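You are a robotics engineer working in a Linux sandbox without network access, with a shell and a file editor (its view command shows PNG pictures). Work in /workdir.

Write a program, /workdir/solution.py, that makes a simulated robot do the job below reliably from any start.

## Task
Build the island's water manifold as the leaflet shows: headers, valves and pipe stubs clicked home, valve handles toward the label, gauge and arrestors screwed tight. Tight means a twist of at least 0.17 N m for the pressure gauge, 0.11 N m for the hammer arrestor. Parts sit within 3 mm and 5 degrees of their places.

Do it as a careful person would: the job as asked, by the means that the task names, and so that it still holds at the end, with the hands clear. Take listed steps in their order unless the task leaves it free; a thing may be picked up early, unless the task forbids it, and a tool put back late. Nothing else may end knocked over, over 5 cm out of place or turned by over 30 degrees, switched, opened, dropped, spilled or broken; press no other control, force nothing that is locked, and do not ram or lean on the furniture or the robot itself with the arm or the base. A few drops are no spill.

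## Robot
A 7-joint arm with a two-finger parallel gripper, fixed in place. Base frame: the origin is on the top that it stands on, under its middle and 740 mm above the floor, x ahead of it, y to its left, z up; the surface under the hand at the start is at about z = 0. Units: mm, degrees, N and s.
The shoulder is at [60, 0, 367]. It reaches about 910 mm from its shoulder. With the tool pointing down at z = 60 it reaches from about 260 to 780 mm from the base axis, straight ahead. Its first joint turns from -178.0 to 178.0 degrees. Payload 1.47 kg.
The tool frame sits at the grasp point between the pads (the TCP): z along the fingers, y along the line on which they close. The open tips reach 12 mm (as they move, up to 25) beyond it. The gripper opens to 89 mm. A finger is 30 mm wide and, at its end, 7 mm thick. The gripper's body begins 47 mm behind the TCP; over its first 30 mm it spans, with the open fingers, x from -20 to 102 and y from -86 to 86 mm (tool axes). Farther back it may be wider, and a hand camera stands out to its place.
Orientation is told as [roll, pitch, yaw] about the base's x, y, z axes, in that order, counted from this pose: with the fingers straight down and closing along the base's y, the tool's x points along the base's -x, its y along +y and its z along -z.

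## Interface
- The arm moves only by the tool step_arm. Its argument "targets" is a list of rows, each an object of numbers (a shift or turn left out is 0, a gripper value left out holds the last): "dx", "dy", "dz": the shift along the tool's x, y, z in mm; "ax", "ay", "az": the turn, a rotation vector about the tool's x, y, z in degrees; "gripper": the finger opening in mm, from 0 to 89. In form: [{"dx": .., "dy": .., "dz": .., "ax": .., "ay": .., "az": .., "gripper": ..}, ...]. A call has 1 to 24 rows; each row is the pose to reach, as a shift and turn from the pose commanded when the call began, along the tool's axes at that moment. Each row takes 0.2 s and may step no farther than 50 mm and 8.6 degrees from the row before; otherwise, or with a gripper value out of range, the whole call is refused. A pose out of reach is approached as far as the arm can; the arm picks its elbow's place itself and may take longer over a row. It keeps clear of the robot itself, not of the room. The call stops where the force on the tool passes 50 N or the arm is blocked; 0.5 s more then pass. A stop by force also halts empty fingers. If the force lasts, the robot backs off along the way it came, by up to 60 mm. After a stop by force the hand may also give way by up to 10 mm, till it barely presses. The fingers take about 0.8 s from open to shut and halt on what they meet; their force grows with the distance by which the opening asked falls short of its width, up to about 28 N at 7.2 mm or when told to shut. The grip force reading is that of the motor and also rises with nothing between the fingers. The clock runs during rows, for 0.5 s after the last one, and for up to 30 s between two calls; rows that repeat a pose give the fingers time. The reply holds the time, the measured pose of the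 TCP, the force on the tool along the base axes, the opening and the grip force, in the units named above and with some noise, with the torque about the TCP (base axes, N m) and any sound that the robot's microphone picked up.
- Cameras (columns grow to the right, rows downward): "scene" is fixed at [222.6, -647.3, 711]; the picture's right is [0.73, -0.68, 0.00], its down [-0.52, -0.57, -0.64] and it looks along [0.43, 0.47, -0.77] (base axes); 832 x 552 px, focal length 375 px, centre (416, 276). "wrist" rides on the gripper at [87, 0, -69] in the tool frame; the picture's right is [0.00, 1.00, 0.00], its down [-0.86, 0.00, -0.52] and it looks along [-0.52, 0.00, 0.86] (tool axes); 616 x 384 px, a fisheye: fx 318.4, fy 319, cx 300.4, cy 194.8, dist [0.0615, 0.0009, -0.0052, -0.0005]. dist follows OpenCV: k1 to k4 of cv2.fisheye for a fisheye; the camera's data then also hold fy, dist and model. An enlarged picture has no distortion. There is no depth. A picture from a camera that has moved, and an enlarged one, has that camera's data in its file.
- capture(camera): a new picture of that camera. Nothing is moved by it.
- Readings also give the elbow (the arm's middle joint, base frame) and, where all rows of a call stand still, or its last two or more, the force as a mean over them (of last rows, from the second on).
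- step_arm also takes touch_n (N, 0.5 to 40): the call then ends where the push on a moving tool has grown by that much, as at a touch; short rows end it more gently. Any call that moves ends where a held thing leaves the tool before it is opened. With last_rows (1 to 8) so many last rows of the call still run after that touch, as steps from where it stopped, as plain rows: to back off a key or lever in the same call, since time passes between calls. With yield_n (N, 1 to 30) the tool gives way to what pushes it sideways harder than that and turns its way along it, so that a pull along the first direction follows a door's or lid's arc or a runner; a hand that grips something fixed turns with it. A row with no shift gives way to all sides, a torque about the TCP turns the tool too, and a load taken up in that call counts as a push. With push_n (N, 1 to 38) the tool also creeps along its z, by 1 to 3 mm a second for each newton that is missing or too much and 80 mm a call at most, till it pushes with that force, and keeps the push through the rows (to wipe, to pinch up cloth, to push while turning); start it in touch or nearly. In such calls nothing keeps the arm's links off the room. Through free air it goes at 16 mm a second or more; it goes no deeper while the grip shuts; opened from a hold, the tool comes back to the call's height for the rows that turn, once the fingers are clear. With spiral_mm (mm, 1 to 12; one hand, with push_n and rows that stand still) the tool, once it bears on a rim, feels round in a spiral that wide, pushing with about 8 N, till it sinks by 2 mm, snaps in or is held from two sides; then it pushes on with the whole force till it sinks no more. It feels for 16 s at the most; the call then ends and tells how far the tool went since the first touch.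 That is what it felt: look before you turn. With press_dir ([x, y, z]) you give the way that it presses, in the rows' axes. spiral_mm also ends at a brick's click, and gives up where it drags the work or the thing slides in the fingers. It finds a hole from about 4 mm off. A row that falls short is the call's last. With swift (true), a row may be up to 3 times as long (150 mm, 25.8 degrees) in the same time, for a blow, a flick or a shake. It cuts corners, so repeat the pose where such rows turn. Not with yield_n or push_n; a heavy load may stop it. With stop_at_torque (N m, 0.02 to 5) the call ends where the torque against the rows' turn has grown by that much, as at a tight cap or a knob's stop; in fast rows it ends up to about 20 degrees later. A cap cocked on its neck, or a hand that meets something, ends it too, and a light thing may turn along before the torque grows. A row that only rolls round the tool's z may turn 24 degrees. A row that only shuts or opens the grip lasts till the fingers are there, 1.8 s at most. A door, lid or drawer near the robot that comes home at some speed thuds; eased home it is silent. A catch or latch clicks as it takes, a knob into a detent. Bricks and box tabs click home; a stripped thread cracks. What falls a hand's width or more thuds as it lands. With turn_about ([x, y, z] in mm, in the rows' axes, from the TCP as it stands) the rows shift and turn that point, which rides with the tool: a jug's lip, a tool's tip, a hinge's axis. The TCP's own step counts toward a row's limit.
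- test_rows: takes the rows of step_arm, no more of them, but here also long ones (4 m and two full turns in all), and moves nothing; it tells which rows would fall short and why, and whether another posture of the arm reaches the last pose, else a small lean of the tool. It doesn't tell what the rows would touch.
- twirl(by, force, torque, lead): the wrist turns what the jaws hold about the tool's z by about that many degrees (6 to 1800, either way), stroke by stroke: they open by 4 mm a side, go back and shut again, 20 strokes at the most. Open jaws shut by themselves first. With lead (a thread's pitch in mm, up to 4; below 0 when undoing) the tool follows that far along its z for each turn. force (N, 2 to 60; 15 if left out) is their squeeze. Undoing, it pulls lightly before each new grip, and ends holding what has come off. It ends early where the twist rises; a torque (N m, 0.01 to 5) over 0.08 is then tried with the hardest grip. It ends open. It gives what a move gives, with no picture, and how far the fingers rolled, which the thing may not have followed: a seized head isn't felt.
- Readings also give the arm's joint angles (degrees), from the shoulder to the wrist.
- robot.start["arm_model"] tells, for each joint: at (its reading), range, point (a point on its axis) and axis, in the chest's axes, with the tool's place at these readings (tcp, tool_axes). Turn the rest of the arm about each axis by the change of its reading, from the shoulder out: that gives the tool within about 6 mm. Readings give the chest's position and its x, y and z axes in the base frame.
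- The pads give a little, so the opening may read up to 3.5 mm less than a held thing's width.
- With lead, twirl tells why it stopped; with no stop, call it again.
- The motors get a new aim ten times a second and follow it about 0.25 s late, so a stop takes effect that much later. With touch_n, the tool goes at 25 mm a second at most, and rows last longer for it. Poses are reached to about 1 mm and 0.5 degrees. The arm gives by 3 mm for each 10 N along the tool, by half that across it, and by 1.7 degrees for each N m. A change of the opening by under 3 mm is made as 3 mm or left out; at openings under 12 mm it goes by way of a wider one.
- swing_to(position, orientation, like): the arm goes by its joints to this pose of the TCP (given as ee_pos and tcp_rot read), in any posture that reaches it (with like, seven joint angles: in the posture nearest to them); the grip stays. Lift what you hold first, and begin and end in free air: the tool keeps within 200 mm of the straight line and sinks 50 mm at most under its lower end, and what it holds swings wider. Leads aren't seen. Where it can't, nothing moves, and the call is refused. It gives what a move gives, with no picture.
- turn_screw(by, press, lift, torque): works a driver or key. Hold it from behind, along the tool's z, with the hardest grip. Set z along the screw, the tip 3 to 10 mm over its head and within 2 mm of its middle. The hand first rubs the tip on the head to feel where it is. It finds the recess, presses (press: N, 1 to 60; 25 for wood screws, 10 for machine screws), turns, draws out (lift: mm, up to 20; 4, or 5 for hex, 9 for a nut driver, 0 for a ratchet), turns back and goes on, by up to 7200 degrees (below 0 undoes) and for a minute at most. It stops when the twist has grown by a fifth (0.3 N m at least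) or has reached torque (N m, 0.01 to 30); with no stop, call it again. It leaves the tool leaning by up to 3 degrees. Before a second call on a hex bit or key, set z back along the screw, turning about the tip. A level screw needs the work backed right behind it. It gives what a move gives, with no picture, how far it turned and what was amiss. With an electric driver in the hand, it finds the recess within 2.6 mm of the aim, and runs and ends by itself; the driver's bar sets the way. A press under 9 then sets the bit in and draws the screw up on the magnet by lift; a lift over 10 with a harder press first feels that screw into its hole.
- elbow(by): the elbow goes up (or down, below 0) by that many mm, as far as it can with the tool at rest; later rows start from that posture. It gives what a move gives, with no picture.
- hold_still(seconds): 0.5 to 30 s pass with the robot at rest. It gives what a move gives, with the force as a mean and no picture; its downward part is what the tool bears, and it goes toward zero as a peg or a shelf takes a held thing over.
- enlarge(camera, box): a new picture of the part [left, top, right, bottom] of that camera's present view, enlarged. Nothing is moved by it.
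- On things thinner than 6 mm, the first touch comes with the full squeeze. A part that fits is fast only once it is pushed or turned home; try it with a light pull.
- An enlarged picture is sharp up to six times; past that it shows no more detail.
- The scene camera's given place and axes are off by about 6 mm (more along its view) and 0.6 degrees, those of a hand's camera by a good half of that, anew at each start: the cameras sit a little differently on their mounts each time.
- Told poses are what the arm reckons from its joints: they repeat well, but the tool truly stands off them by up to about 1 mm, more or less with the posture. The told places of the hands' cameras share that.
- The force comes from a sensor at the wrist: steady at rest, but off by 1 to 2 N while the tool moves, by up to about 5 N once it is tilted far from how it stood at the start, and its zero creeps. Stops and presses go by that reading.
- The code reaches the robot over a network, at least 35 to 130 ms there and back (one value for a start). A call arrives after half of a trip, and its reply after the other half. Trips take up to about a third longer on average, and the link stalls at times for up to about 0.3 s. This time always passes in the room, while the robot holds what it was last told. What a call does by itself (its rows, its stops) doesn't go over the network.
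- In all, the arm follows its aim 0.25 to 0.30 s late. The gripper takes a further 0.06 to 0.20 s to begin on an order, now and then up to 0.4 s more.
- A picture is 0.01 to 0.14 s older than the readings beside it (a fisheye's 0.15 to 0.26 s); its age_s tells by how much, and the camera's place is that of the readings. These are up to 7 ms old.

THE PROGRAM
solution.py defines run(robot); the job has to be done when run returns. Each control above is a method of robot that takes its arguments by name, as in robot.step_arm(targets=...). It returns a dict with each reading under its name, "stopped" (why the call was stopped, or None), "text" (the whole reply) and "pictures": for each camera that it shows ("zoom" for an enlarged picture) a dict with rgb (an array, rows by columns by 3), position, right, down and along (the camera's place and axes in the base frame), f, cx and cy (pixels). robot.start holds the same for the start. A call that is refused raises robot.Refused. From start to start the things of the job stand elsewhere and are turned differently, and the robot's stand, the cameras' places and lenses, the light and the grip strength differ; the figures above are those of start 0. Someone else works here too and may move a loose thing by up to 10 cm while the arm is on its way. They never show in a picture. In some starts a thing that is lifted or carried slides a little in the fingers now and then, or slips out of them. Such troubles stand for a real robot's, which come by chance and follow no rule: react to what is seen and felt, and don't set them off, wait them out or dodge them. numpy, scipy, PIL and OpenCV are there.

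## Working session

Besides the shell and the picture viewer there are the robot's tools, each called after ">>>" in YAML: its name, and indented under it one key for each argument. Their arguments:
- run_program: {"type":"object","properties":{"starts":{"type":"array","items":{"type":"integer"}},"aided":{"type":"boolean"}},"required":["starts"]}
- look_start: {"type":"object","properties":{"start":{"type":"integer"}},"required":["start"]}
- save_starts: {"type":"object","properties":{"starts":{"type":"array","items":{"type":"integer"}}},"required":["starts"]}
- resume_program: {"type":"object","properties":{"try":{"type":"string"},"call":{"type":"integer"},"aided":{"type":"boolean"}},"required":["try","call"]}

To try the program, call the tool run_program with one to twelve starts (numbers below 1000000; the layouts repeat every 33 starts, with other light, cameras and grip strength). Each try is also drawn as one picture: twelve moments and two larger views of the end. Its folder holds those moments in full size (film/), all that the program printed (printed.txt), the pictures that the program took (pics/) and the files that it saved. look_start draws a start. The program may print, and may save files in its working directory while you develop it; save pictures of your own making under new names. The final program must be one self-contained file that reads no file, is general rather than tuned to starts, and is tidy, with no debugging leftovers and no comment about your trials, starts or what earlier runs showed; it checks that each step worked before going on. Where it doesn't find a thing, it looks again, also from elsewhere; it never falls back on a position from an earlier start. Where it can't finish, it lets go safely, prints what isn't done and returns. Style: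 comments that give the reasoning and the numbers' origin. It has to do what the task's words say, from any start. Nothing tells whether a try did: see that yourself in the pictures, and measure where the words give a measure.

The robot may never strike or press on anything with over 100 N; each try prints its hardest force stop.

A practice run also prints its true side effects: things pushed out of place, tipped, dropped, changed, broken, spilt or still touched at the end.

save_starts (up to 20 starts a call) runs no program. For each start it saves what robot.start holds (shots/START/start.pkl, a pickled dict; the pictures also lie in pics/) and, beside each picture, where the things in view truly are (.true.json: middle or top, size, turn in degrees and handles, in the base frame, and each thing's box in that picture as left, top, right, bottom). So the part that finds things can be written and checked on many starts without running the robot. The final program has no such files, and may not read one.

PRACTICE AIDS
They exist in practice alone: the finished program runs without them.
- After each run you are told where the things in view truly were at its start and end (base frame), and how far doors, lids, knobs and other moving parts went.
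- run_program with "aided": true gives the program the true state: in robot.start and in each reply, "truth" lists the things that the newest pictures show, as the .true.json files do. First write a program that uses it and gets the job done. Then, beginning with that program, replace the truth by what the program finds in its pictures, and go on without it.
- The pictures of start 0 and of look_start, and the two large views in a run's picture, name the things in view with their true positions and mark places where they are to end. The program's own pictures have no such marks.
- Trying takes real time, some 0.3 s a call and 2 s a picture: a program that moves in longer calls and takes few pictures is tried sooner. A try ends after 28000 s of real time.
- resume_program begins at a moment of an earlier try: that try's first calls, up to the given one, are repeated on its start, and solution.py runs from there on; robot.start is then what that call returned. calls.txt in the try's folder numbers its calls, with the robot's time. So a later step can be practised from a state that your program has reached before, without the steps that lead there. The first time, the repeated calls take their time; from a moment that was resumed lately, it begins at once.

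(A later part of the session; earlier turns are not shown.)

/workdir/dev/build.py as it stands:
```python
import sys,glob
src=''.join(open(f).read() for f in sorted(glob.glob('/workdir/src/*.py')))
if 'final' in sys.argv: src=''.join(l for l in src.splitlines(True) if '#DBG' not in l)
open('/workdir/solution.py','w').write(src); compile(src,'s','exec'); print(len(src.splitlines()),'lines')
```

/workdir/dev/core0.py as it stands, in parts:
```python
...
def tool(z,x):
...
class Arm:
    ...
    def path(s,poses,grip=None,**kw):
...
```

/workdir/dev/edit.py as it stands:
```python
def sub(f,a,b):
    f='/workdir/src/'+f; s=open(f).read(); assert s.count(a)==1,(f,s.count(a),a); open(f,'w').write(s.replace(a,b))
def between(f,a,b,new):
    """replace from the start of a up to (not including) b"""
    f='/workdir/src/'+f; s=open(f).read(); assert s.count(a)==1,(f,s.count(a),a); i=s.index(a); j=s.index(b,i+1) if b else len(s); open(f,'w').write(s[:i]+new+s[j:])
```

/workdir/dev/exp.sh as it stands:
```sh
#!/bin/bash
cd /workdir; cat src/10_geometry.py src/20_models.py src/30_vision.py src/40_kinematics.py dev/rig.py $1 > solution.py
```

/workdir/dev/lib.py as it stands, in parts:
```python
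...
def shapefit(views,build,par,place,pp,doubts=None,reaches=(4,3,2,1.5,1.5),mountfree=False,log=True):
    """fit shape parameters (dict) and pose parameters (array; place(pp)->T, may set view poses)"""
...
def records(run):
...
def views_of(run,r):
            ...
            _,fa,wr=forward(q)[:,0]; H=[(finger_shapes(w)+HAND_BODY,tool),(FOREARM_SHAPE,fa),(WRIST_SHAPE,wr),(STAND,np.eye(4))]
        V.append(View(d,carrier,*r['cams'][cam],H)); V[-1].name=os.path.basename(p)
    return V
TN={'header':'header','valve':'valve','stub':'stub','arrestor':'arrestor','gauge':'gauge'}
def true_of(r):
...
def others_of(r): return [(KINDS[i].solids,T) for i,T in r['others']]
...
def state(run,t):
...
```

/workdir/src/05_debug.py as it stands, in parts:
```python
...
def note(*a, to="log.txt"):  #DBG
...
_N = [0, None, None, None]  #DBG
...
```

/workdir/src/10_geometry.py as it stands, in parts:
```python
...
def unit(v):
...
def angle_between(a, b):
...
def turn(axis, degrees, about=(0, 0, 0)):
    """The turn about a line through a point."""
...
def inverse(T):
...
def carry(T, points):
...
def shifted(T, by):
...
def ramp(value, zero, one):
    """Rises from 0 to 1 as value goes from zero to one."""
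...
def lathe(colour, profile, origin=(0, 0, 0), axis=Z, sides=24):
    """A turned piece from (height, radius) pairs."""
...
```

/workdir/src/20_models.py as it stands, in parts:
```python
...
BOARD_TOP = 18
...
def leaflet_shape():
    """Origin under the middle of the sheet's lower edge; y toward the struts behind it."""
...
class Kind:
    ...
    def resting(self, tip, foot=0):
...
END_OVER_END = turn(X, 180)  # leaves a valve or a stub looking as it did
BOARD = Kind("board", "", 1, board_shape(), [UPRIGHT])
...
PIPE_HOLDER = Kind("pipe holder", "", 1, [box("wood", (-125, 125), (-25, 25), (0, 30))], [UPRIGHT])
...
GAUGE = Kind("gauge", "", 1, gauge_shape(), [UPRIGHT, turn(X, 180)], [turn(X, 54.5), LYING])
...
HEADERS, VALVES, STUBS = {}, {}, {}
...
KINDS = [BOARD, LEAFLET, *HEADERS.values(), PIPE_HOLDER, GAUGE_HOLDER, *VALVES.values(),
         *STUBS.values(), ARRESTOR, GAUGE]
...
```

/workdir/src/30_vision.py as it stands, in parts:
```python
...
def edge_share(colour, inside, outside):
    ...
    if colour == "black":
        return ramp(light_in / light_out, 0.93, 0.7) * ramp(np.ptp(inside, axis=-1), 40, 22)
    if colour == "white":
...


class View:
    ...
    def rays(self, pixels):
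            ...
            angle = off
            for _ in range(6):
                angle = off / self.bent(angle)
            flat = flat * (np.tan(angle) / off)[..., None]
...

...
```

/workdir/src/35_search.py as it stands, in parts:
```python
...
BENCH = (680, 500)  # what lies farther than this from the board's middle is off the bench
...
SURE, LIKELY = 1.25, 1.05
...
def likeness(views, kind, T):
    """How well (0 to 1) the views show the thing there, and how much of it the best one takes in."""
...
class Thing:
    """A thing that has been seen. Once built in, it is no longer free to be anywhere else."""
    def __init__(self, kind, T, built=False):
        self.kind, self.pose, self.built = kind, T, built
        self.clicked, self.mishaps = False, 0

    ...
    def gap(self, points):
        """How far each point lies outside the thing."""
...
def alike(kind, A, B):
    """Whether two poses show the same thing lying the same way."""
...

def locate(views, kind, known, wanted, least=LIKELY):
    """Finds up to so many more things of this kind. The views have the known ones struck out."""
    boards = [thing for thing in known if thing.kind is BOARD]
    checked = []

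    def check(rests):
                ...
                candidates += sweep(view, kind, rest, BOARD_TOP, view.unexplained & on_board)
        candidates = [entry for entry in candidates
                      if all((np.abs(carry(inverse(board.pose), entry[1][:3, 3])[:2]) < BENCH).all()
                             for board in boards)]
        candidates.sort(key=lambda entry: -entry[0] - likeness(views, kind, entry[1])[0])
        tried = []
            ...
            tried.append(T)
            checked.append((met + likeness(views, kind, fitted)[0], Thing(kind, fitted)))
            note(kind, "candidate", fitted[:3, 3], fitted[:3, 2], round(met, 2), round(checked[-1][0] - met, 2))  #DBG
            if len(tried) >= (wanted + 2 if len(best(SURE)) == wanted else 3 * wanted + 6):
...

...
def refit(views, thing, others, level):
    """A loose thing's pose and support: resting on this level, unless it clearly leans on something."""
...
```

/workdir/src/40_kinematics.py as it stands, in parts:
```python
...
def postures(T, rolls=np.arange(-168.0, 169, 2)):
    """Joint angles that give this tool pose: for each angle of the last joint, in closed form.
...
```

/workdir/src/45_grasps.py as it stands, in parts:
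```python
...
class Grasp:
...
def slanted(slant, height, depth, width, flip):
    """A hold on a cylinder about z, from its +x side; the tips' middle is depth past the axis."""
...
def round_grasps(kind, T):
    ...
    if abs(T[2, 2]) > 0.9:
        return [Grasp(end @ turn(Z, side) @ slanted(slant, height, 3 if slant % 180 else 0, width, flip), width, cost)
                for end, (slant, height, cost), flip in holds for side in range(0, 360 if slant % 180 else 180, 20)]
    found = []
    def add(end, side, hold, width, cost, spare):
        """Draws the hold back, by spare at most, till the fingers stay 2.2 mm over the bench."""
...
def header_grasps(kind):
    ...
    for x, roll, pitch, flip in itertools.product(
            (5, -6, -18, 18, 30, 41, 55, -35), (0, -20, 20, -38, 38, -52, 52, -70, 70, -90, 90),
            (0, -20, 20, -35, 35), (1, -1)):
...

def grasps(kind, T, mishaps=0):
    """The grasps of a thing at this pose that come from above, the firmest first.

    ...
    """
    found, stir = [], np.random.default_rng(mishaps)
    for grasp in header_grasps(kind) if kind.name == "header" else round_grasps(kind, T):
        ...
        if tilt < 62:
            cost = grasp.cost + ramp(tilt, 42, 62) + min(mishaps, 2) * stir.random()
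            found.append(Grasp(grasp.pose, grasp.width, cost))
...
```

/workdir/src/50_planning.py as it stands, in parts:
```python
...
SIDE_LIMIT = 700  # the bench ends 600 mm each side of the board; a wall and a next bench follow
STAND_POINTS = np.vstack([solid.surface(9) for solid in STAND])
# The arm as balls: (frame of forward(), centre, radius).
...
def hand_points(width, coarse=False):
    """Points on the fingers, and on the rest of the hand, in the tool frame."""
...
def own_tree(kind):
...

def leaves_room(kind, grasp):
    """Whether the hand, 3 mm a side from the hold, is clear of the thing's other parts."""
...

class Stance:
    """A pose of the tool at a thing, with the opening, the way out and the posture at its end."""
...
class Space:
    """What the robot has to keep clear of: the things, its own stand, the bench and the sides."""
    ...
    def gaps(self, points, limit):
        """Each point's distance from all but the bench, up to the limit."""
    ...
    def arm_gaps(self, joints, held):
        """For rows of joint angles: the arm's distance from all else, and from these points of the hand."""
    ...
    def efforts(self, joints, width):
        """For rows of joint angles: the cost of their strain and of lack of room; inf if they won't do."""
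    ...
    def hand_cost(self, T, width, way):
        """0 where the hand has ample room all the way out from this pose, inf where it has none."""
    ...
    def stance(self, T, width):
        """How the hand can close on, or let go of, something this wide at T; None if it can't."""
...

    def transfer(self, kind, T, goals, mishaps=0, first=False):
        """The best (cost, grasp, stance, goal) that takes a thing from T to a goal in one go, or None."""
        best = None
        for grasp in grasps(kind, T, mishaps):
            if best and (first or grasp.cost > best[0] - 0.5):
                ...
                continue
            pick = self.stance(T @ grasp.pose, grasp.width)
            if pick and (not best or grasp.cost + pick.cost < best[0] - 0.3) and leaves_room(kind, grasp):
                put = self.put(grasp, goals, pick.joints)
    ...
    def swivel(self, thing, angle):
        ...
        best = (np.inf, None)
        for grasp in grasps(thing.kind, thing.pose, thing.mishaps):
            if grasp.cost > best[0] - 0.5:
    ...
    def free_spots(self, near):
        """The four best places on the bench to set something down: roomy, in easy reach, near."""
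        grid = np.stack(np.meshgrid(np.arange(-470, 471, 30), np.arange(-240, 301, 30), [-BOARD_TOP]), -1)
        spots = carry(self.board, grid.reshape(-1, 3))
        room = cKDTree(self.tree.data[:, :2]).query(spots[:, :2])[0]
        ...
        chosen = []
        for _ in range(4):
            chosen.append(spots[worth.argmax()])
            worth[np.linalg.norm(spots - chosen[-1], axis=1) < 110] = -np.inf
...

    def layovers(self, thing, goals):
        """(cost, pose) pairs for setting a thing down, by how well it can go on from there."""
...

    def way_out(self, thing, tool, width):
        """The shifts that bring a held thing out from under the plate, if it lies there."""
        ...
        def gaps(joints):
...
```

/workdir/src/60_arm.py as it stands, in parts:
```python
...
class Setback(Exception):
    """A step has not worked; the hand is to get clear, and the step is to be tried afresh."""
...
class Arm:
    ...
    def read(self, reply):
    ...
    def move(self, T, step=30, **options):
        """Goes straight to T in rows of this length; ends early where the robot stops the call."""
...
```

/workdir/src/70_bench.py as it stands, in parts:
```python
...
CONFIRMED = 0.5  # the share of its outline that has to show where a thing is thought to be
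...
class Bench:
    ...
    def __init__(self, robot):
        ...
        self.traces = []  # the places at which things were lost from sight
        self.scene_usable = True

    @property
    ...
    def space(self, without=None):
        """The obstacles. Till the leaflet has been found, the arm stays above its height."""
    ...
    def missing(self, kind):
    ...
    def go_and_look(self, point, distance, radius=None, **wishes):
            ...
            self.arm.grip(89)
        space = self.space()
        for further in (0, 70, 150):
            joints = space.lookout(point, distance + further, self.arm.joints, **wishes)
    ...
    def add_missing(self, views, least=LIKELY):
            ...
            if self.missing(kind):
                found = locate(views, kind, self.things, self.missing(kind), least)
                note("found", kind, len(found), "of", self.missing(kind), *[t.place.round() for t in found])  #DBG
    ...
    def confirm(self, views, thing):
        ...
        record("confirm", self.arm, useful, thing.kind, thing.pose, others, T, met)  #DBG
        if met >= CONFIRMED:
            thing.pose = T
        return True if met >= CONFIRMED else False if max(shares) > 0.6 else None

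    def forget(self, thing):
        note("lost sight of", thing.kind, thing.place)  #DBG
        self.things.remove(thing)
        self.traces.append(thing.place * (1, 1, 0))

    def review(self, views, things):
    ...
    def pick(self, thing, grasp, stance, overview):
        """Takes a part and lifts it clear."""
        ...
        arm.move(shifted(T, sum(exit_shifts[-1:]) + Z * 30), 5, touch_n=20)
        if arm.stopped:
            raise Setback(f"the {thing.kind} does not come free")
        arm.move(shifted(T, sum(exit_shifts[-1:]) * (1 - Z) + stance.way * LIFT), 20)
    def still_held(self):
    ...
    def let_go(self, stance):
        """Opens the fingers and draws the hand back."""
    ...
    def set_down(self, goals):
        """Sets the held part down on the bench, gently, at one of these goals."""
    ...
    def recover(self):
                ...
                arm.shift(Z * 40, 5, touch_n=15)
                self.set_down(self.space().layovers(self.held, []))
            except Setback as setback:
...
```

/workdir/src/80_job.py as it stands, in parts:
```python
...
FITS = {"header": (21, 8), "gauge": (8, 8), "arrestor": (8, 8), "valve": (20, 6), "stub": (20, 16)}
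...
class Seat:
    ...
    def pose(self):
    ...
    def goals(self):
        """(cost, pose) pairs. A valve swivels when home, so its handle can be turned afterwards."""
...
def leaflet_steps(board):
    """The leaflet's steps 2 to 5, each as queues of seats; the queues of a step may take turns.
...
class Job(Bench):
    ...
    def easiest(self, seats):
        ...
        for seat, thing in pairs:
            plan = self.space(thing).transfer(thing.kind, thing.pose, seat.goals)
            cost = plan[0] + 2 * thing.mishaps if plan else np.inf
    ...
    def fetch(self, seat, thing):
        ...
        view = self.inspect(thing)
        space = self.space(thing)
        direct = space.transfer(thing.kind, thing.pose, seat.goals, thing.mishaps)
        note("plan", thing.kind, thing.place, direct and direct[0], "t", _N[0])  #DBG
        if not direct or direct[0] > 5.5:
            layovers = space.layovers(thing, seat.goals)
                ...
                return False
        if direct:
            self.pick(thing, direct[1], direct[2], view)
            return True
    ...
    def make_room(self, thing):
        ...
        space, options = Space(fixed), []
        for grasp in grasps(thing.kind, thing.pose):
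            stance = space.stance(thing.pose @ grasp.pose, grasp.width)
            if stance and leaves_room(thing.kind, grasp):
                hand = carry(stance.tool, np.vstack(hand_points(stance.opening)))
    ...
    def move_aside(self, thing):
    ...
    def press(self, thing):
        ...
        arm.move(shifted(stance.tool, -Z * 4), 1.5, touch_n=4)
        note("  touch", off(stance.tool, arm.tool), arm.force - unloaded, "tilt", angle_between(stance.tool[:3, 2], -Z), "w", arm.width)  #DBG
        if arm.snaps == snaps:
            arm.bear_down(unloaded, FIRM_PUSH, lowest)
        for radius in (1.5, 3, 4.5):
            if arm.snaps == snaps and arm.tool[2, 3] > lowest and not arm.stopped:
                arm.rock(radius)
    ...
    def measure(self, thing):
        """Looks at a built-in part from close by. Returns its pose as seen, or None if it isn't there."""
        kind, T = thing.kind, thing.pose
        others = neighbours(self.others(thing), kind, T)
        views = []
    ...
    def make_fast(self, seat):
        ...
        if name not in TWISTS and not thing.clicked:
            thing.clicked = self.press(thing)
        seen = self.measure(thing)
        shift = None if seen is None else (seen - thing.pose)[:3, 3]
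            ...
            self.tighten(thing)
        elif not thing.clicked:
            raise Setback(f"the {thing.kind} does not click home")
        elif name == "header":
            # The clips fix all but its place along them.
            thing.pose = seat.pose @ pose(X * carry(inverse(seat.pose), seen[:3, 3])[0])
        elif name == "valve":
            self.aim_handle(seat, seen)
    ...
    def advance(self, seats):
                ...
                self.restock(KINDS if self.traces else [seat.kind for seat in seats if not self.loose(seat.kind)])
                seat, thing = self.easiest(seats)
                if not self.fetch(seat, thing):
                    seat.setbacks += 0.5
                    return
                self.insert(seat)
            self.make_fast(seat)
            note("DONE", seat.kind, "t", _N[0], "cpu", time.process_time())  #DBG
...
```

View /tmp/a.png

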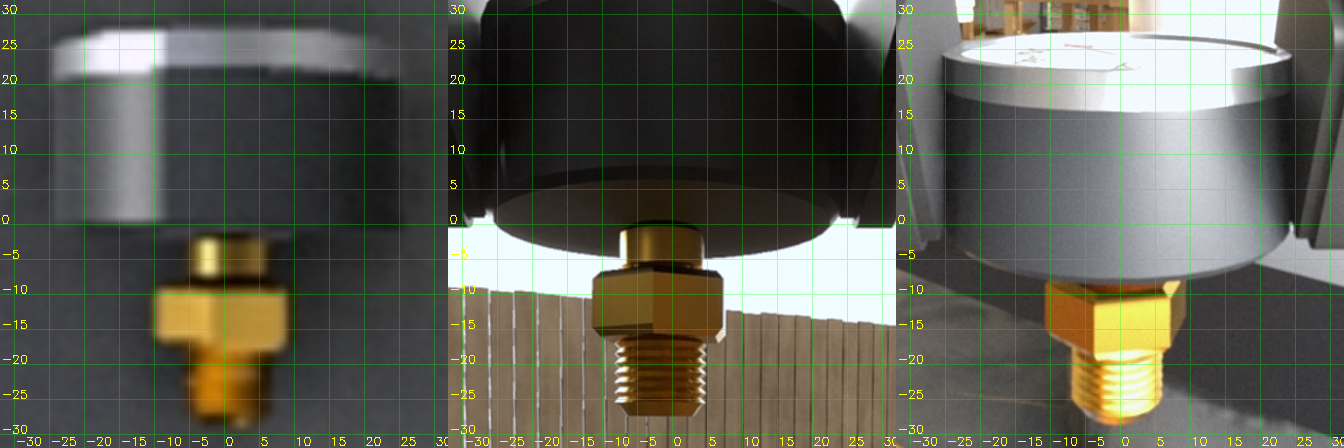

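```bash
cd /workdir && export OMP_NUM_THREADS=1 OPENBLAS_NUM_THREADS=1; python3 - <<'E'
s=open('/workdir/dev/lib.py').read()
s=s.replace("V[-1].name=os.path.basename(p)","V[-1].name=os.path.basename(p)\n        if cam=='scene' and r['tag']=='hold' and r.get('drift') is not None: V[-1].pose=shifted(V[-1].pose,r['drift'])")
open('/workdir/dev/lib.py','w').write(s)
E
cat > /tmp/t7.py <<'E'
from lib import *
def build(p): return [lathe("black", [(p['c0'], p['cr']), (p['c1'], p['cr'])]), lathe("plain", [(p['c1'], 25.4), (25.5, 25.4)]), lathe("white", [(25.5, 25.4), (26, 25.4)]),
  lathe("brass", [(p['h1'], p['nr']), (p['c0'], p['nr'])]), lathe("brass", [(p['h0'], p['hr']), (p['h1'], p['hr'])]), lathe("brass", [(-26, 5), (-24.5, p['tr']), (p['h0'], p['tr'])])]
for run in ('033_start12','033_start5','033_start7','033_start3','033_start17'):
    r=[r for r in records(run) if r['tag']=='hold' and KINDS[r['kind']].name=='gauge'][-1]; V=views_of(run,r); T=r['fitted']; t=true_of(r)
    print(run,t['size'],t['foot_top_z'],end=' ')
    shapefit(V,build,dict(c0=1,c1=20,cr=25,h1=-7,h0=-15.5,nr=5.7,hr=9,tr=6.3),lambda p:pose(p[:3])@turn(X,p[3],T[:3,3])@turn(Y,p[4],T[:3,3])@T,np.zeros(5),reaches=(2.5,2,1.5,1.5))
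E
dev/py /tmp/t7.py
```

```text
033_start12 [50.0, 50.0, 51.0] [104.0, 156.0] {'c0': 2.92, 'c1': 20.28, 'cr': 26.54, 'h1': -5.04, 'h0': -13.96, 'nr': 5.21, 'hr': 9.06, 'tr': 5.69} [-1.3  1.1 -1.2 -0.6  1. ] support 0.85 med 0.121
033_start5 [50.0, 50.0, 51.0] [107.0, 159.0] {'c0': 1.41, 'c1': 20.11, 'cr': 25.17, 'h1': -8.38, 'h0': -16.64, 'nr': 5.7, 'hr': 7.76, 'tr': 6.56} [-1.3 -1.6 -0.8 -0.4 -0.4] support 0.56 med 0.12
033_start7 [50.0, 50.0, 51.0] [107.0, 158.0] {'c0': 2.5, 'c1': 26.48, 'cr': 25.09, 'h1': -7.87, 'h0': -13.26, 'nr': 5.7, 'hr': 9.97, 'tr': 6.56} [-0.8 -0.5  0.  -0.4  1. ] support 0.79 med 0.103
033_start3 [50.0, 50.0, 51.0] [106.0, 159.0] {'c0': 5.89, 'c1': 20.57, 'cr': 27.1, 'h1': -5.93, 'h0': -10.87, 'nr': 5.7, 'hr': 10.48, 'tr': 5.93} [ 1.4  0.4 -0.7 -1.7  3. ] support 0.67 med 0.153
033_start17 [50.0, 50.0, 51.0] [107.0, 159.0] {'c0': 1.51, 'c1': 20.6, 'cr': 25.7, 'h1': -9.63, 'h0': -13.22, 'nr': 6.6, 'hr': 10.52, 'tr': 6.46} [-1.1  1.3  0.  -1.9 -0. ] support 0.79 med 0.138
```

```bash
cd /workdir && export OMP_NUM_THREADS=1 OPENBLAS_NUM_THREADS=1; cat > /tmp/e6.py <<'E'
from edit import *
between('20_models.py','''    return [lathe("black", [(2, 25)''','''def leaflet_shape():''','''    return [lathe("black", [(1.5, 25), (20, 25)]),
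            lathe("plain", [(20, 25.4), (25, 25.4)]),
            lathe("white", [(25, 25.4), (25.5, 25.4)]),
            lathe("brass", [(-6.3, 5.6), (1.5, 5.6)]),
            lathe("brass", [(-14.8, 9), (-6.3, 9)]),
            lathe("brass", [(-25.5, 5), (-24, 6.3), (-14.8, 6.3)])]


''')
E
dev/py /tmp/e6.py; grep -A3 'plan red header' runs/033_start7/log.txt | cut -c1-150 | head -12; cat > /tmp/t6.py <<'E'
from lib import *
things=state('033_start17',312); h=[x for x in things if x.kind is HEADERS['red']][0]; S=Space([o for o in things if o is not h]); seat=leaflet_steps(things[0])[0][1][0]
L=[e for e in S.layovers(h,seat.goals) if e[0]<20]
seen=set()
for g in grasps(h.kind,h.pose):
    roll=round(np.degrees(np.arctan2(-g.pose[1,2],-g.pose[2,2]))); pitch=round(np.degrees(np.arcsin(g.pose[0,2])))
    if abs(pitch)>1 or (roll,g.pose[0,0]>0) in seen: continue
    seen.add((roll,g.pose[0,0]>0)); T=h.pose@g.pose; f,b=(carry(T,p)[:,2].min() for p in hand_points(34))
    o=[]
    for c,G in L[:3]+L[6:9]:
        T=G@g.pose; f2,b2=(carry(T,p)[:,2].min() for p in hand_points(34)); o.append('%.1f/%.0f/%s'%(f2,b2,bool(S.stance(T,28.4))))
    print(roll,'pick %.1f %.1f'%(f,b),bool(S.stance(h.pose@g.pose,28.4)),leaves_room(h.kind,g),*o)
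E
dev/py /tmp/t6.py
```

```text
plan red header [ 87.3 346.6  19.8] None t 200.50
  layover (np.float64(3.9), array([237.6, 464.5,  25. ]))
  pick red header [ 87.3 346.8  19.8] alone d=[0.1 0.5 0. ] r=[ 0.1 -0.1  0.2] both d=[-0.   0.2  0. ] r=[ 0.1 -0.1  0.1]
  gripped 28.10 of 28.40 aim [ 0.  -0.1 -0.2] F [0.8 0.3 0. ] tilt 20.03 open 34
--
plan red header [235.3 466.2  21. ] 0.65 t 261.60
  pick red header [235.1 466.1  21. ] alone d=[-0.3 -0.3 -0. ] r=[ 0.2 -0.1  0.1] both d=[-0.1 -0.1 -0. ] r=[ 0.1 -0.1  0. ]
  gripped 28.40 of 28.40 aim [-0.5  0.4  0.1] F [ 0.5 -0.1  0.1] tilt 0.06 open 34
  sight board 0.81 d=[-0.2  0.2  0.2] r=[-0.  0.  0.]
52 pick 2.9 26.0 False True -0.1/9/False 1.2/-9/False 7.7/31/True -0.1/9/False 1.2/-9/False 7.7/31/False
52 pick 2.9 26.0 False True -0.1/9/False 1.2/-9/False 7.7/31/True -0.1/9/False 1.2/-9/False 7.7/31/False
38 pick -0.8 8.0 False True 3.5/27/True 4.0/13/True 12.4/42/True 3.5/27/False 4.0/13/False 12.4/42/True
38 pick -0.8 8.0 False True 3.5/27/True 4.0/13/True 12.4/42/True 3.5/27/False 4.0/13/False 12.4/42/True
70 pick 9.1 40.9 True True -4.1/-19/False -2.7/-35/False 3.2/7/False -4.1/-19/False -2.7/-35/False 3.2/7/False
70 pick 9.1 40.9 True True -4.1/-19/False -2.7/-35/False 3.2/7/False -4.1/-19/False -2.7/-35/False 3.2/7/False
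90 pick 14.1 51.9 True True -10.6/-46/False -13.8/-82/False -2.0/-24/False -10.6/-46/False -13.8/-82/False -2.0/-24/False
90 pick 14.1 51.9 True True -10.6/-46/False -13.8/-67/False -2.0/-24/False -10.6/-46/False -13.8/-67/False -2.0/-24/False
```

```bash
cd /workdir && export OMP_NUM_THREADS=1 OPENBLAS_NUM_THREADS=1; cat >> /tmp/t6.py <<'E'
g=[g for g in grasps(h.kind,h.pose) if round(np.degrees(np.arctan2(-g.pose[1,2],-g.pose[2,2])))==70 and abs(g.pose[0,2])<.01][0]
T=L[2][1]@g.pose; way=unit(Z-T[:3,1]*T[2,1]); print('T',T.round(2),S.hand_cost(T,34,way)); o=postures(T); print(len(o),o[::max(1,len(o)//5)].round(),S.efforts(o,34)[::max(1,len(o)//5)],S.arm_gaps(o,hand_points(34,True)[1])[::max(1,len(o)//5)])
E
dev/py /tmp/t6.py | tail -n +9
```

```text
T [[ -0.5   0.5   0.7 507.4]
 [  0.9   0.3   0.4 275.9]
 [ -0.    0.8  -0.6  36.7]
 [  0.    0.    0.    1. ]] inf
63 [[ -16.   84.   49.  131.    4.  -72. -150.]
 [   0.   70.   33.  132.    4.  -71. -126.]
 [  21.   62.   12.  132.    3.  -70. -102.]
 [  44.   62.  -11.  132.    2.  -69.  -78.]
 [  64.   69.  -31.  132.    0.  -69.  -54.]
 [  80.   82.  -47.  132.   -2.  -69.  -30.]] [0.9 0.4 0.1 0.  0.4 0.9] [33.8 36.3 29.2 32.6 40.7 40. ]
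```

```bash
cd /workdir && export OMP_NUM_THREADS=1 OPENBLAS_NUM_THREADS=1; cat > /tmp/e7.py <<'E'
from edit import *
# ---- planning
between('50_planning.py','def leaves_room(kind, grasp):','class Stance:','''def leaves_room(thing_pose, kind, stance):
    """Whether the hand is clear of the thing's other parts, at this stance and on its way there."""
    for out in (0, 10, 20, 30, 40):
        own = inverse(thing_pose) @ shifted(stance.tool, stance.way * out)
        for points, room in zip(hand_points(stance.opening), (1.5, 5)):
            if own_tree(kind).query(carry(own, points), distance_upper_bound=room)[0].min() < room:
                return False
    return True


''')
sub('50_planning.py','def leaves_room(thing_pose, kind, stance):','def leaves_room(thing, stance):')
sub('50_planning.py','inverse(thing_pose) @ shifted','inverse(thing.pose) @ shifted')
sub('50_planning.py','own_tree(kind).query(carry(own','own_tree(thing.kind).query(carry(own')
sub('50_planning.py','''    def transfer(self, kind, T, goals, mishaps=0, first=False):
        """The best (cost, grasp, stance, goal) that takes a thing from T to a goal in one go, or None."""
        best = None
        for grasp in grasps(kind, T, mishaps):''','''    def transfer(self, thing, goals, first=False):
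        """The best (cost, grasp, stance, goal) that takes a thing to a goal in one go, or None."""
        best = None
        for grasp in grasps(thing):''')
sub('50_planning.py','pick = self.stance(T @ grasp.pose, grasp.width)','pick = self.stance(thing.pose @ grasp.pose, grasp.width)')
sub('50_planning.py','< best[0] - 0.3) and leaves_room(kind, grasp):','< best[0] - 0.3) and leaves_room(thing, pick):')
sub('50_planning.py','grasps(thing.kind, thing.pose, thing.mishaps)','grasps(thing)')
sub('50_planning.py','leaves_room(thing.kind, grasp)','leaves_room(thing, stances[0])')
sub('45_grasps.py','''def grasps(kind, T, mishaps=0):
    """The grasps of a thing at this pose that come from above, the firmest first.''','''def grasps(thing):
    """The grasps of a thing that come from above, the firmest first.''')
sub('45_grasps.py','''    found, stir = [], np.random.default_rng(mishaps)''','''    kind, T = thing.kind, thing.pose
    found, stir = [], np.random.default_rng(thing.mishaps)''')
sub('45_grasps.py','min(mishaps, 2)','min(thing.mishaps, 2)')
sub('45_grasps.py','(0, -20, 20, -38, 38, -52, 52, -70, 70, -90, 90)','(0, -20, 20, -38, 38, -52, 52, -62, 62, -75, 75, -90, 90)')
sub('50_planning.py','"""The four best places','"""The six best places')
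sub('50_planning.py','''        spots = carry(self.board, grid.reshape(-1, 3))''','''        spots = carry(self.board, grid.reshape(-1, 3)) * (1, 1, 0)''')
sub('50_planning.py','np.arange(-240, 301, 30), [-BOARD_TOP]), -1)','np.arange(-240, 301, 30), [0]), -1)')
sub('50_planning.py','''        for _ in range(4):
            chosen.append''','''        for _ in range(6):
            chosen.append''')
between('50_planning.py','    def layovers(self, thing, goals):','    def way_out(self, thing, tool, width):','''    def perches(self, kind, spot):
        """The poses in which a thing has room to be set down at a spot."""
        poses = [pose(spot) @ turn(Z, yaw) @ rest for rest in kind.perches for yaw in range(0, 360, 30)]
        return [T for T in poses if self.gaps(carry(T, kind.points), 25).min() == 25]

    def layover(self, thing, goals):
        """The best transfer to a spot on the bench, from which the thing can go on to the goals.

        Returns it with the (cost, pose) pairs of that spot, or None. Where no spot leads on, the
        cost is over DEAD_END and the choice is left to chance: another one may lead on from there.
        """
        kind, best, stir = thing.kind, None, np.random.default_rng(thing.mishaps)
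        for spot in self.free_spots(thing.place):
            places = []
            for T in self.perches(kind, spot):
                onward = self.transfer(Thing(kind, T), goals, first=True) if goals else (0,)
                places.append((onward[0] if onward else DEAD_END + 5 * stir.random(), T))
                if onward and kind.name == "header" and T[2, 2] > 0.9:
                    # Let go short of upright, it drops onto its feet; it would stay leaning at 37 degrees.
                    places += [(onward[0] + abs(lean) / 20, pose(spot) @ kind.resting(pose(rotation=T[:3, :3]) @ turn(X, lean)))
                               for lean in (-22, -14, 14, 22)]
            plan = self.transfer(thing, places)
            if plan and (not best or plan[0] < best[0][0]):
                best = plan, places
            if best and best[0][0] < 7:
                break
        return best

''')
sub('50_planning.py','''STAND_POINTS =''','''DEAD_END = 20  # a cost above that of any transfer that leads to the goal
STAND_POINTS =''')
# ---- finding
sub('30_vision.py','ramp(light_in / light_out, 0.93, 0.7)','ramp(light_in / light_out, 0.96, 0.76)')
sub('35_search.py','''def locate(views, kind, known, wanted, least=LIKELY):
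    """Finds up to so many more things of this kind. The views have the known ones struck out."""
    boards = [thing for thing in known if thing.kind is BOARD]
    checked = []
''','''def possible(kind, T, known):
    """Whether a thing can lie there: on the bench, and a stub at its holder's height only in that holder."""
    def own(other_kind):
        return [np.abs(carry(inverse(thing.pose), T[:3, 3])[:2]) for thing in known if thing.kind is other_kind]

    raised = kind.name == "stub" and abs(T[2, 3] - kind.rests[0][2, 3]) < 4
    return (all((place < BENCH).all() for place in own(BOARD))
            and all((place < (125, 25)).all() for place in own(PIPE_HOLDER) if raised))


def locate(views, kind, known, wanted, least=LIKELY, phantoms=()):
    """Finds up to so many more things of this kind. The views have the known ones struck out.

    Phantoms are things that a close look has not borne out; a find like them counts for less.
    """
    boards = [thing for thing in known if thing.kind is BOARD]
    checked = []
''')
sub('35_search.py','''        candidates = [entry for entry in candidates
                      if all((np.abs(carry(inverse(board.pose), entry[1][:3, 3])[:2]) < BENCH).all()
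                             for board in boards)]
''','''        candidates = [entry for entry in candidates if possible(kind, entry[1], known)]
''')
sub('35_search.py','''            checked.append((met + likeness(views, kind, fitted)[0], Thing(kind, fitted)))
''','''            doubt = 0.12 * sum(phantom.kind is kind and alike(kind, fitted, phantom.pose) for phantom in phantoms)
            checked.append((met + likeness(views, kind, fitted)[0] - doubt, Thing(kind, fitted)))
''')
sub('35_search.py','self.clicked, self.mishaps = False, 0','self.clicked, self.presses, self.mishaps = False, 0, 0')
sub('70_bench.py','''        self.scene_usable = True
''','''        self.phantoms = []  # and those things
        self.scene_usable = True
''')
sub('70_bench.py','self.missing(kind), least)','self.missing(kind), least, self.phantoms)')
sub('70_bench.py','''        self.things.remove(thing)
''','''        self.things.remove(thing)
        self.phantoms.append(thing)
''')
sub('70_bench.py','''        if met >= CONFIRMED:
            thing.pose = T
        return True if met >= CONFIRMED else False if max(shares) > 0.6 else None
''','''        # The gauge's dark case hardly shows on a dark bench. Where a thing is gone, 0.2 shows at most.
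        if met >= (0.35 if thing.kind is GAUGE else CONFIRMED):
            thing.pose = T
            return True
        return False if max(shares) > 0.6 else None
''')
sub('70_bench.py','''        if arm.stopped:
            raise Setback(f"the {thing.kind} does not come free")''','''        if arm.stopped and arm.width > 9:
            arm.move(T, 3, touch_n=5)
            self.let_go(stance)
            raise Setback(f"the {thing.kind} does not come free")
        self.still_held()''')
sub('70_bench.py','''                self.set_down(self.space().layovers(self.held, []))''','''                space = self.space()
                self.set_down([(0, T) for spot in space.free_spots(arm.tool[:3, 3]) for T in space.perches(self.held.kind, spot)])''')
# ---- the job
sub('80_job.py','self.space(thing).transfer(thing.kind, thing.pose, seat.goals)','self.space(thing).transfer(thing, seat.goals)')
between('80_job.py','''        direct = space.transfer(''','''        if direct:
            self.pick''','''        direct = space.transfer(thing, seat.goals)
        note("plan", thing.kind, thing.place, direct and direct[0], "t", _N[0])  #DBG
        if not direct or direct[0] > 5.5:
            plan, places = space.layover(thing, seat.goals) or (None, None)
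            note("  layover", plan and (round(plan[0], 1), plan[3][:3, 3]))  #DBG
            if plan and (not direct or plan[0] + 3 < direct[0]):
                thing.mishaps += plan[0] > DEAD_END
                self.pick(thing, plan[1], plan[2], view)
                self.set_down(places)
                return False
''')
sub('80_job.py','grasps(thing.kind, thing.pose):','grasps(thing):')
sub('80_job.py','leaves_room(thing.kind, grasp)','leaves_room(thing, stance)')
sub('80_job.py','''        space = self.space(thing)
        places = space.layovers(thing, [])
        plan = space.transfer(thing.kind, thing.pose, places, thing.mishaps)
''','''        plan, places = self.space(thing).layover(thing, []) or (None, None)
''')
sub('80_job.py','''        note("  touch", off''','''        proud = arm.tool[2, 3] - stance.tool[2, 3]
        note("  touch", off''')
sub('80_job.py','''        for radius in (1.5, 3, 4.5):
            if arm.snaps == snaps and arm.tool[2, 3] > lowest''','''        for radius in (1.5, 3):
            if arm.snaps == snaps and proud > 2 and arm.tool[2, 3] > lowest''')
sub('80_job.py','''            thing.clicked = self.press(thing)
''','''            thing.clicked, thing.presses = self.press(thing), thing.presses + 1
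''')
sub('80_job.py','''        elif not thing.clicked:
            raise''','''        elif not thing.clicked:
            if thing.presses % 2 == 0:
                # It has to come out again; a valve or a stub to be tried with its other end.
                seat.part, thing.built = None, False
                thing.pose = seen @ END_OVER_END if thing.kind.two_ended else seen
            raise''')
sub('80_job.py','''                seat, thing = self.easiest(seats)
                if not self.fetch(seat, thing):''','''                seat, thing = self.easiest(seats)
                # A part that lies loose in or across the seat has to go first.
                room = Thing(seat.kind, seat.pose)
                thing = next((other for other in self.things if not other.built and other.kind.name in FITS
                              and room.gap(other.points).min() < 10), thing)
                if not (self.fetch(seat, thing) if thing.kind is seat.kind else self.move_aside(thing)):''')
E
dev/py /tmp/e7.py; python3 dev/build.py; cat > /tmp/t6.py <<'E'
from lib import *
import time
for run,t,k in [('033_start17',256,HEADERS['red']),('033_start17',312,HEADERS['red']),('033_start7',200,HEADERS['red']),('033_start1',440,GAUGE)]:
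    t0=time.time(); things=state(run,t); h=[x for x in things if x.kind is k][0]; S=Space([o for o in things if o is not h]); st=leaflet_steps(things[0]); seat=st[0][1][0]
    if k is GAUGE: st[0][0][0].part=[x for x in things if x.kind is HEADERS['blue']][0]; seat=st[1][0][0]
    p,L=S.layover(h,seat.goals); print(run,t,round(p[0],1),p[3][:3,3],p[3][2,:3],angle_between(p[2].tool[:3,2],-Z),angle_between((p[3]@p[1].pose)[:3,2],-Z),'%.0fs'%(time.time()-t0))
for run,t in [('033_start12',1450),('033_start3',1140),('033_start3',1580),('033_start1',1320)]:
    t0=time.time(); things=state(run,t); h=[x for x in things if x.kind.name=='valve' and x.built and not x.clicked][-1]; S=Space([o for o in things if o is not h]); G=[(0,h.pose)]; h.pose=h.pose@END_OVER_END
    r=S.layover(h,G); p=r and r[0]; print(run,t,p and (round(p[0],1),p[3][:3,3],p[3][2,:3],angle_between(p[2].tool[:3,2],-Z),angle_between((p[3]@p[1].pose)[:3,2],-Z)),'%.0fs'%(time.time()-t0))
for run in ('033_start1','033_start12'):
  for r in records(run):
    if r['tag']=='confirm' and KINDS[r['kind']] is GAUGE: print('%.2f>%.2f'%(r['met'],refit(views_of(run,r),Thing(GAUGE,r['T']),others_of(r),0)[1]),end=' ')
E
dev/py /tmp/t6.py
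```

```text
2464 lines
033_start17 256 5.2 [525.5 280.6  26.9] [0.  0.4 0.9] 15.009510686009857 53.00000000008636 8s
033_start17 312 4.2 [525.5 280.6  25.2] [0.  0.2 1. ] 28.00000000021553 48.00000000010318 9s
033_start7 200 3.3 [237.6 464.5  25.2] [0.  0.2 1. ] 28.00221467616782 48.000000000103185 16s
033_start1 440 4.3 [ 44.7 410.8  25.4] [0. 1. 0.] 50.35223716058872 41.026461370147224 2s
033_start12 1450 None 25sTraceback (most recent call last):
  File "/tmp/t6.py", line 8, in <module>
    t0=time.time(); things=state(run,t); h=[x for x in things if x.kind.name=='valve' and x.built and not x.clicked][-1]; S=Space([o for o in things if o is not h]); G=[(0,h.pose)]; h.pose=h.pose@END_OVER_END
                                           ~~~~~~~~~~~~~~~~~~~~~~~~~~~~~~~~~~~~~~~~~~~~~~~~~~~~~~~~~~~~~~~~~~~~~~~~~^^^^
IndexError: list index out of range
```

```bash
cd /workdir && export OMP_NUM_THREADS=1 OPENBLAS_NUM_THREADS=1; cat > /tmp/e8.py <<'E'
from edit import *
sub('45_grasps.py','''slanted(slant, height, 3 if slant % 180 else 0, width, flip), width, cost)
                for end, (slant, height, cost), flip in holds for side in range(0, 360 if slant % 180 else 180, 20)]''','''slanted(slant, height, 1.5 if slant % 180 else 0, width, flip), width, cost)
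                for end, (slant, height, cost), flip in holds for side in range(0, 360 if slant % 180 else 180, 18)]''')
E
dev/py /tmp/e8.py; python3 dev/build.py; cat > /tmp/t6.py <<'E'
from lib import *
import time
for run,t in [('033_start12',1450),('033_start3',1200),('033_start3',1650),('033_start1',1370)]:
    t0=time.time(); things=state(run,t); h=[x for x in things if x.kind.name=='valve' and x.built and not x.clicked][-1]; S=Space([o for o in things if o is not h]); G=[(0,h.pose)]; h.pose=h.pose@END_OVER_END
    r=S.layover(h,G); p=r and r[0]; print(run,t,p and (round(p[0],1),p[3][:3,3],p[3][2,:3],angle_between(p[2].tool[:3,2],-Z),angle_between((p[3]@p[1].pose)[:3,2],-Z)),'%.0fs'%(time.time()-t0))
for run in ('033_start1','033_start12'):
  for r in records(run):
    if r['tag']=='confirm' and KINDS[r['kind']] is GAUGE: print('%.2f>%.2f'%(r['met'],refit(views_of(run,r),Thing(GAUGE,r['T']),others_of(r),0)[1]),end=' ')
E
dev/py /tmp/t6.py; dev/py dev/holds.py 033_start1 033_start3 033_start7 033_start12 033_start5 033_start17 | grep -v 'start17.*red header' | cut -c1-130
```

```text
2464 lines
033_start12 1450 (np.float64(3.8), array([  14. , -539.1,   13.1]), array([ 0.1, -1. , -0. ]), np.float64(60.00000000006619), np.float64(30.13572556366469)) 6s
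033_start3 1200 (np.float64(4.6), array([  46.5, -518.6,   13.1]), array([0.1, 1. , 0. ]), np.float64(60.000000000063224), np.float64(30.135725563664753)) 9s
033_start3 1650 (np.float64(4.6), array([  46.5, -518.6,   13.1]), array([0.1, 1. , 0. ]), np.float64(60.000000000063224), np.float64(30.135725563664753)) 8s
033_start1 1370 (np.float64(4.8), array([  14.4, -339.2,   13.1]), array([0.1, 1. , 0. ]), np.float64(60.000000000047514), np.float64(30.135725563664753)) 4s
0.68>0.74 0.75>0.83 0.48>0.59 0.50>0.63 0.83>0.87 0.67>0.76 0.45>0.49 0.12>0.14 0.39>0.41 0.43>0.44 0.22>0.29 0.47>0.62 0.46>0.49 0.17>0.18 0.43>0.50 0.74>0.76 0.57>0.67 0.46>0.59 0.61>0.66 0.68>0.74 0.68>0.71 0.59>0.73 0.55>0.65 0.71>0.82 0.63>0.69 0.66>0.75 start1 478.8 gauge nom [-0.1  0.2  0.7] fit [-0.6  0.3  0.8] tilt true 90 fit 89.7
start1 835.2 red valve nom [0.1 0.5 3.8] fit [-0.7  1.7  1.9] tilt true 1 fit 1.6
start1 1759.3 blue valve nom [-1.7 -0.9  1.9] fit [-2.1 -0.8  1.2] tilt true 2 fit 0.9
start3 135.5 red header nom [-0.1 -1.9  0.3] fit [ 1.5 -0.8  0.7] tilt true 0 fit 0.6
start3 214.0 blue header nom [ 0.1 -1.6 -0.8] fit [ 1.  -0.9 -0.5] tilt true 0 fit 0.7
start3 315.3 gauge nom [ 1.8 -0.3 -0.7] fit [ 1.5 -0.1 -0.9] tilt true 2 fit 0.9
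start3 483.8 arrestor nom [0.5 0.4 1.3] fit [2.9 1.8 0.7] tilt true 0 fit 0.4
start3 636.3 arrestor nom [-0.3  0.4 -0.1] fit [ 1.9 -0.3 -0.2] tilt true 1 fit 0.3
start3 794.2 blue valve nom [ 0.6 -0.2 -2. ] fit [ 0.9 -0.1 -1. ] tilt true 1 fit 0.5
start3 892.2 blue valve nom [ 0.7 -0.2  1.9] fit [ 1.1 -0.1  0.8] tilt true 1 fit 0.9
start3 1441.9 red stub nom [ 0.8  1.5 -0. ] fit [ 1.1  1.6 -0. ] tilt true 1 fit 0.3
start3 1926.9 red valve nom [-0.6 -0.4  0.2] fit [-0.5 -0.3  0.2] tilt true 90 fit 89.7
start3 2071.2 blue stub nom [ 0.7 -1.9 -0.5] fit [ 1.3 -1.2 -0.4] tilt true 0 fit 0.2
start3 2161.0 blue stub nom [-0.7 -1.8 -0.9] fit [ 0.  -2.  -0.6] tilt true 1 fit 0.5
start3 2269.2 red stub nom [-1.4 -0.2  0.4] fit [1.5 0.5 1.6] tilt true 1 fit 1.9
start7 244.8 red header nom [-0.1 -0.6  0.5] fit [0.8 2.1 0.7] tilt true 14 fit 14.5
start7 289.6 red header nom [ 1.7 -1.8 -0.3] fit [ 1.5 -0.2 -0.6] tilt true 0 fit 0.6
start7 356.0 gauge nom [1.9 1.7 0.2] fit [1.5 1.6 0.5] tilt true 0 fit 0.4
start7 530.2 arrestor nom [ 0.3 -0.   0.8] fit [2.1 1.3 0.3] tilt true 0 fit 0.9
start7 893.5 red valve nom [ 0.2 -0.2  2.1] fit [ 1.4 -0.2 -0.1] tilt true 0 fit 0.2
start7 991.9 blue valve nom [0.4 0.1 2. ] fit [0.6 0.4 1.4] tilt true 1 fit 0.3
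start7 1131.7 blue valve nom [0.6 0.2 1.3] fit [ 1.8 -0.   0.3] tilt true 1 fit 0.5
start7 1240.1 red valve nom [-1.3  0.  -1.5] fit [ 0.1 -0.2 -1.2] tilt true 90 fit 89.9
start7 1284.5 red valve nom [-1.3  0.8 -1.3] fit [-0.1  0.6 -0.5] tilt true 1 fit 0.1
start7 1475.4 blue stub nom [ 1.5 -0.  -0.7] fit [ 1.7  0.9 -0.3] tilt true 1 fit 0.3
start7 1551.7 blue stub nom [-0.9  0.2  0.2] fit [ 1.9 -1.8 -0. ] tilt true 1 fit 2.0
start7 1686.5 red stub nom [-1.5 -0.9 -0.3] fit [1.5 1.4 1.1] tilt true 0 fit 0.1
start12 139.5 red header nom [ 0.2 -6.2  1.7] fit [-0.5 -0.2 -3.9] tilt true 1 fit 3.5
start12 513.8 gauge nom [-0.1  0.3  2.1] fit [-0.1  1.1  3.8] tilt true 90 fit 88.7
start12 565.0 gauge nom [-0.5 -0.8  2.1] fit [-1.  -1.1  1.7] tilt true 1 fit 2.5
start12 916.9 blue valve nom [ 0.8 -0.8 -0.3] fit [0.5 0.1 3. ] tilt true 1 fit 3.8
start12 1202.5 red valve nom [-0.1 -1.8 -0.5] fit [-0.3 -0.9  0.1] tilt true 2 fit 0.6
start12 1355.9 blue valve nom [-0.1 -0.1  2. ] fit [-0.3  0.3  1.8] tilt true 1 fit 0.1
start12 1681.5 blue stub nom [0.6 0.3 2.5] fit [-0.3  0.6  2.1] tilt true 0 fit 0.3
start5 343.5 gauge nom [ 1.2  1.5 -0.3] fit [4.  3.4 2.9] tilt true 0 fit 1.1
start5 743.4 arrestor nom [-0.2  0.1 -1. ] fit [ 1.7 -1.   0.8] tilt true 0 fit 0.2
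start5 1097.1 blue valve nom [1.2 0.3 1.7] fit [1.2 0.2 1.4] tilt true 1 fit 0.2
start5 1198.7 blue valve nom [ 1.2 -0.6  0.9] fit [ 1.5 -0.8  0.7] tilt true 0 fit 0.4
start5 1327.0 blue valve nom [ 1.2 -1.6  1. ] fit [ 1.2 -1.6  0.5] tilt true 1 fit 0.6
start17 1011.7 gauge nom [ 1.8 -0.6 -1. ] fit [ 1.4 -0.3  0.8] tilt true 2 fit 1.8
start17 1355.3 blue valve nom [ 0.9 -0.3  1.6] fit [ 0.6 -0.6  1.8] tilt true 1 fit 0.1
start17 1749.0 blue stub nom [ 1.2 -1.8 -0.5] fit [ 0.7 -1.1 -0.2] tilt true 1 fit 0.8
```

```bash
cd /workdir && cat > dev/ins.py <<'E'
import sys,glob,re,collections,numpy as np
st=collections.defaultdict(list)
for f in sorted(sum((glob.glob(f'/workdir/runs/{a}*/log.txt') for a in sys.argv[1:]),[])):
    cur=[]
    for l in open(f):
        m=re.match(r'  insert (?:\w+ )?(\w+) of (\d+) .*\] \[([^\]]*)\] d=\[([^\]]*)\]',l)
        if m: cur.append((m.group(1),int(m.group(2)),np.array(m.group(3).split(),float),np.array(m.group(4).split(),float)))
        m=re.match(r'  pushed d=\[([^\]]*)\].* (\d)$',l)
        if m or (cur and l.startswith('SETBACK')):
            d=np.array(m.group(1).split(),float) if m else np.full(3,99)
            st[cur[0][0]].append((len(cur),cur[0][2][2],np.hypot(*d[:2]),d[2],m and int(m.group(2))))
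            if len(cur)>1: print(f[14:-8],cur[0][0],len(cur),'pecks',d)
            cur=[]
for k,v in st.items():
    v=np.array(v,float); print(k,len(v),'lateral',np.percentile(v[:,2],[50,90,100]).round(1),'z',np.percentile(v[:,3],[0,25,50,75,100]).round(1),'snapped',int(np.nansum(v[:,4])))
E
python3 dev/ins.py 033; grep -h '  sight' runs/033*/log.txt | awk '{gsub(/d=\[|\]/,""); k=($2=="board")?"board":$3; n=($2=="board")?3:4; c[k]++; m[k]+=$n; if($n<0.5) low[k]++} END {for(k in c) print k,c[k],m[k]/c[k],low[k]}'; grep -h -e '  spin' runs/033*/log.txt | awk '{printf "%s ",$2}'; grep -h swivel runs/033*/log.txt
```

```text
033_start12 gauge 4 pecks [-0.5 -2.4  2.7]
033_start5 gauge 5 pecks [2.1 2.4 3.1]
033_start7 stub 7 pecks [ 0.2 -0.8 -0.3]
header 11 lateral [1.1 1.5 1.8] z [-2.6  0.2  0.8  1.2  1.7] snapped 3
arrestor 11 lateral [0.6 1.3 1.8] z [-0.2  0.8  1.   1.2  1.6] snapped 0
valve 28 lateral [1.5 2.5 3.9] z [-0.6  1.2  4.   5.1  7.2] snapped 6
stub 22 lateral [0.7 1.1 1.3] z [-0.3  0.2  0.6  1.1  3.8] snapped 17
gauge 5 lateral [1.4 2.9 3.2] z [0.5 1.3 1.9 2.7 3.1] snapped 0
board 11 0.789091 
valve 22 0.733182 
header 44 0.719545 5
6.32 0.49 -2.87 0.06 -0.89 0.69 -0.08 -0.95 0.40 -0.01 -4.09 -0.06 -0.12 0.12 0.53 0.31 0.25 -1.06 0.62 0.34 -1.27 -0.76 4.07 0.05 0.48 0.06 -0.36 0.30 1.57 0.27 0.59 4.91 -1.06 0.67 1.26 -0.95 -0.34 1.22 -0.78 -0.50 -0.75 0.18 3.14 0.85 15.52 -0.04 -0.15 0.31 0.59 -0.77 -0.38   swivel -6.32 tilt 0.00 w 26.10 [-0.  -0.1  0.4]
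  swivel 2.87 tilt 25.00 w 25.40 [-0.7  0.1 -0.3]
  swivel 4.09 tilt 0.00 w 26.00 [ 0.2  0.6 -0.1]
  swivel -4.07 tilt 0.00 w 26.00 [-0.  -0.7  1. ]
  swivel -4.91 tilt 25.00 w 26.10 [ 0.  -1.8  0.8]
  swivel -3.14 tilt 0.00 w 25.90 [ 1.1 -0.5  0.4]
  swivel -15.52 tilt 0.00 w 25.90 [ 0.8  0.5 -0. ]
```

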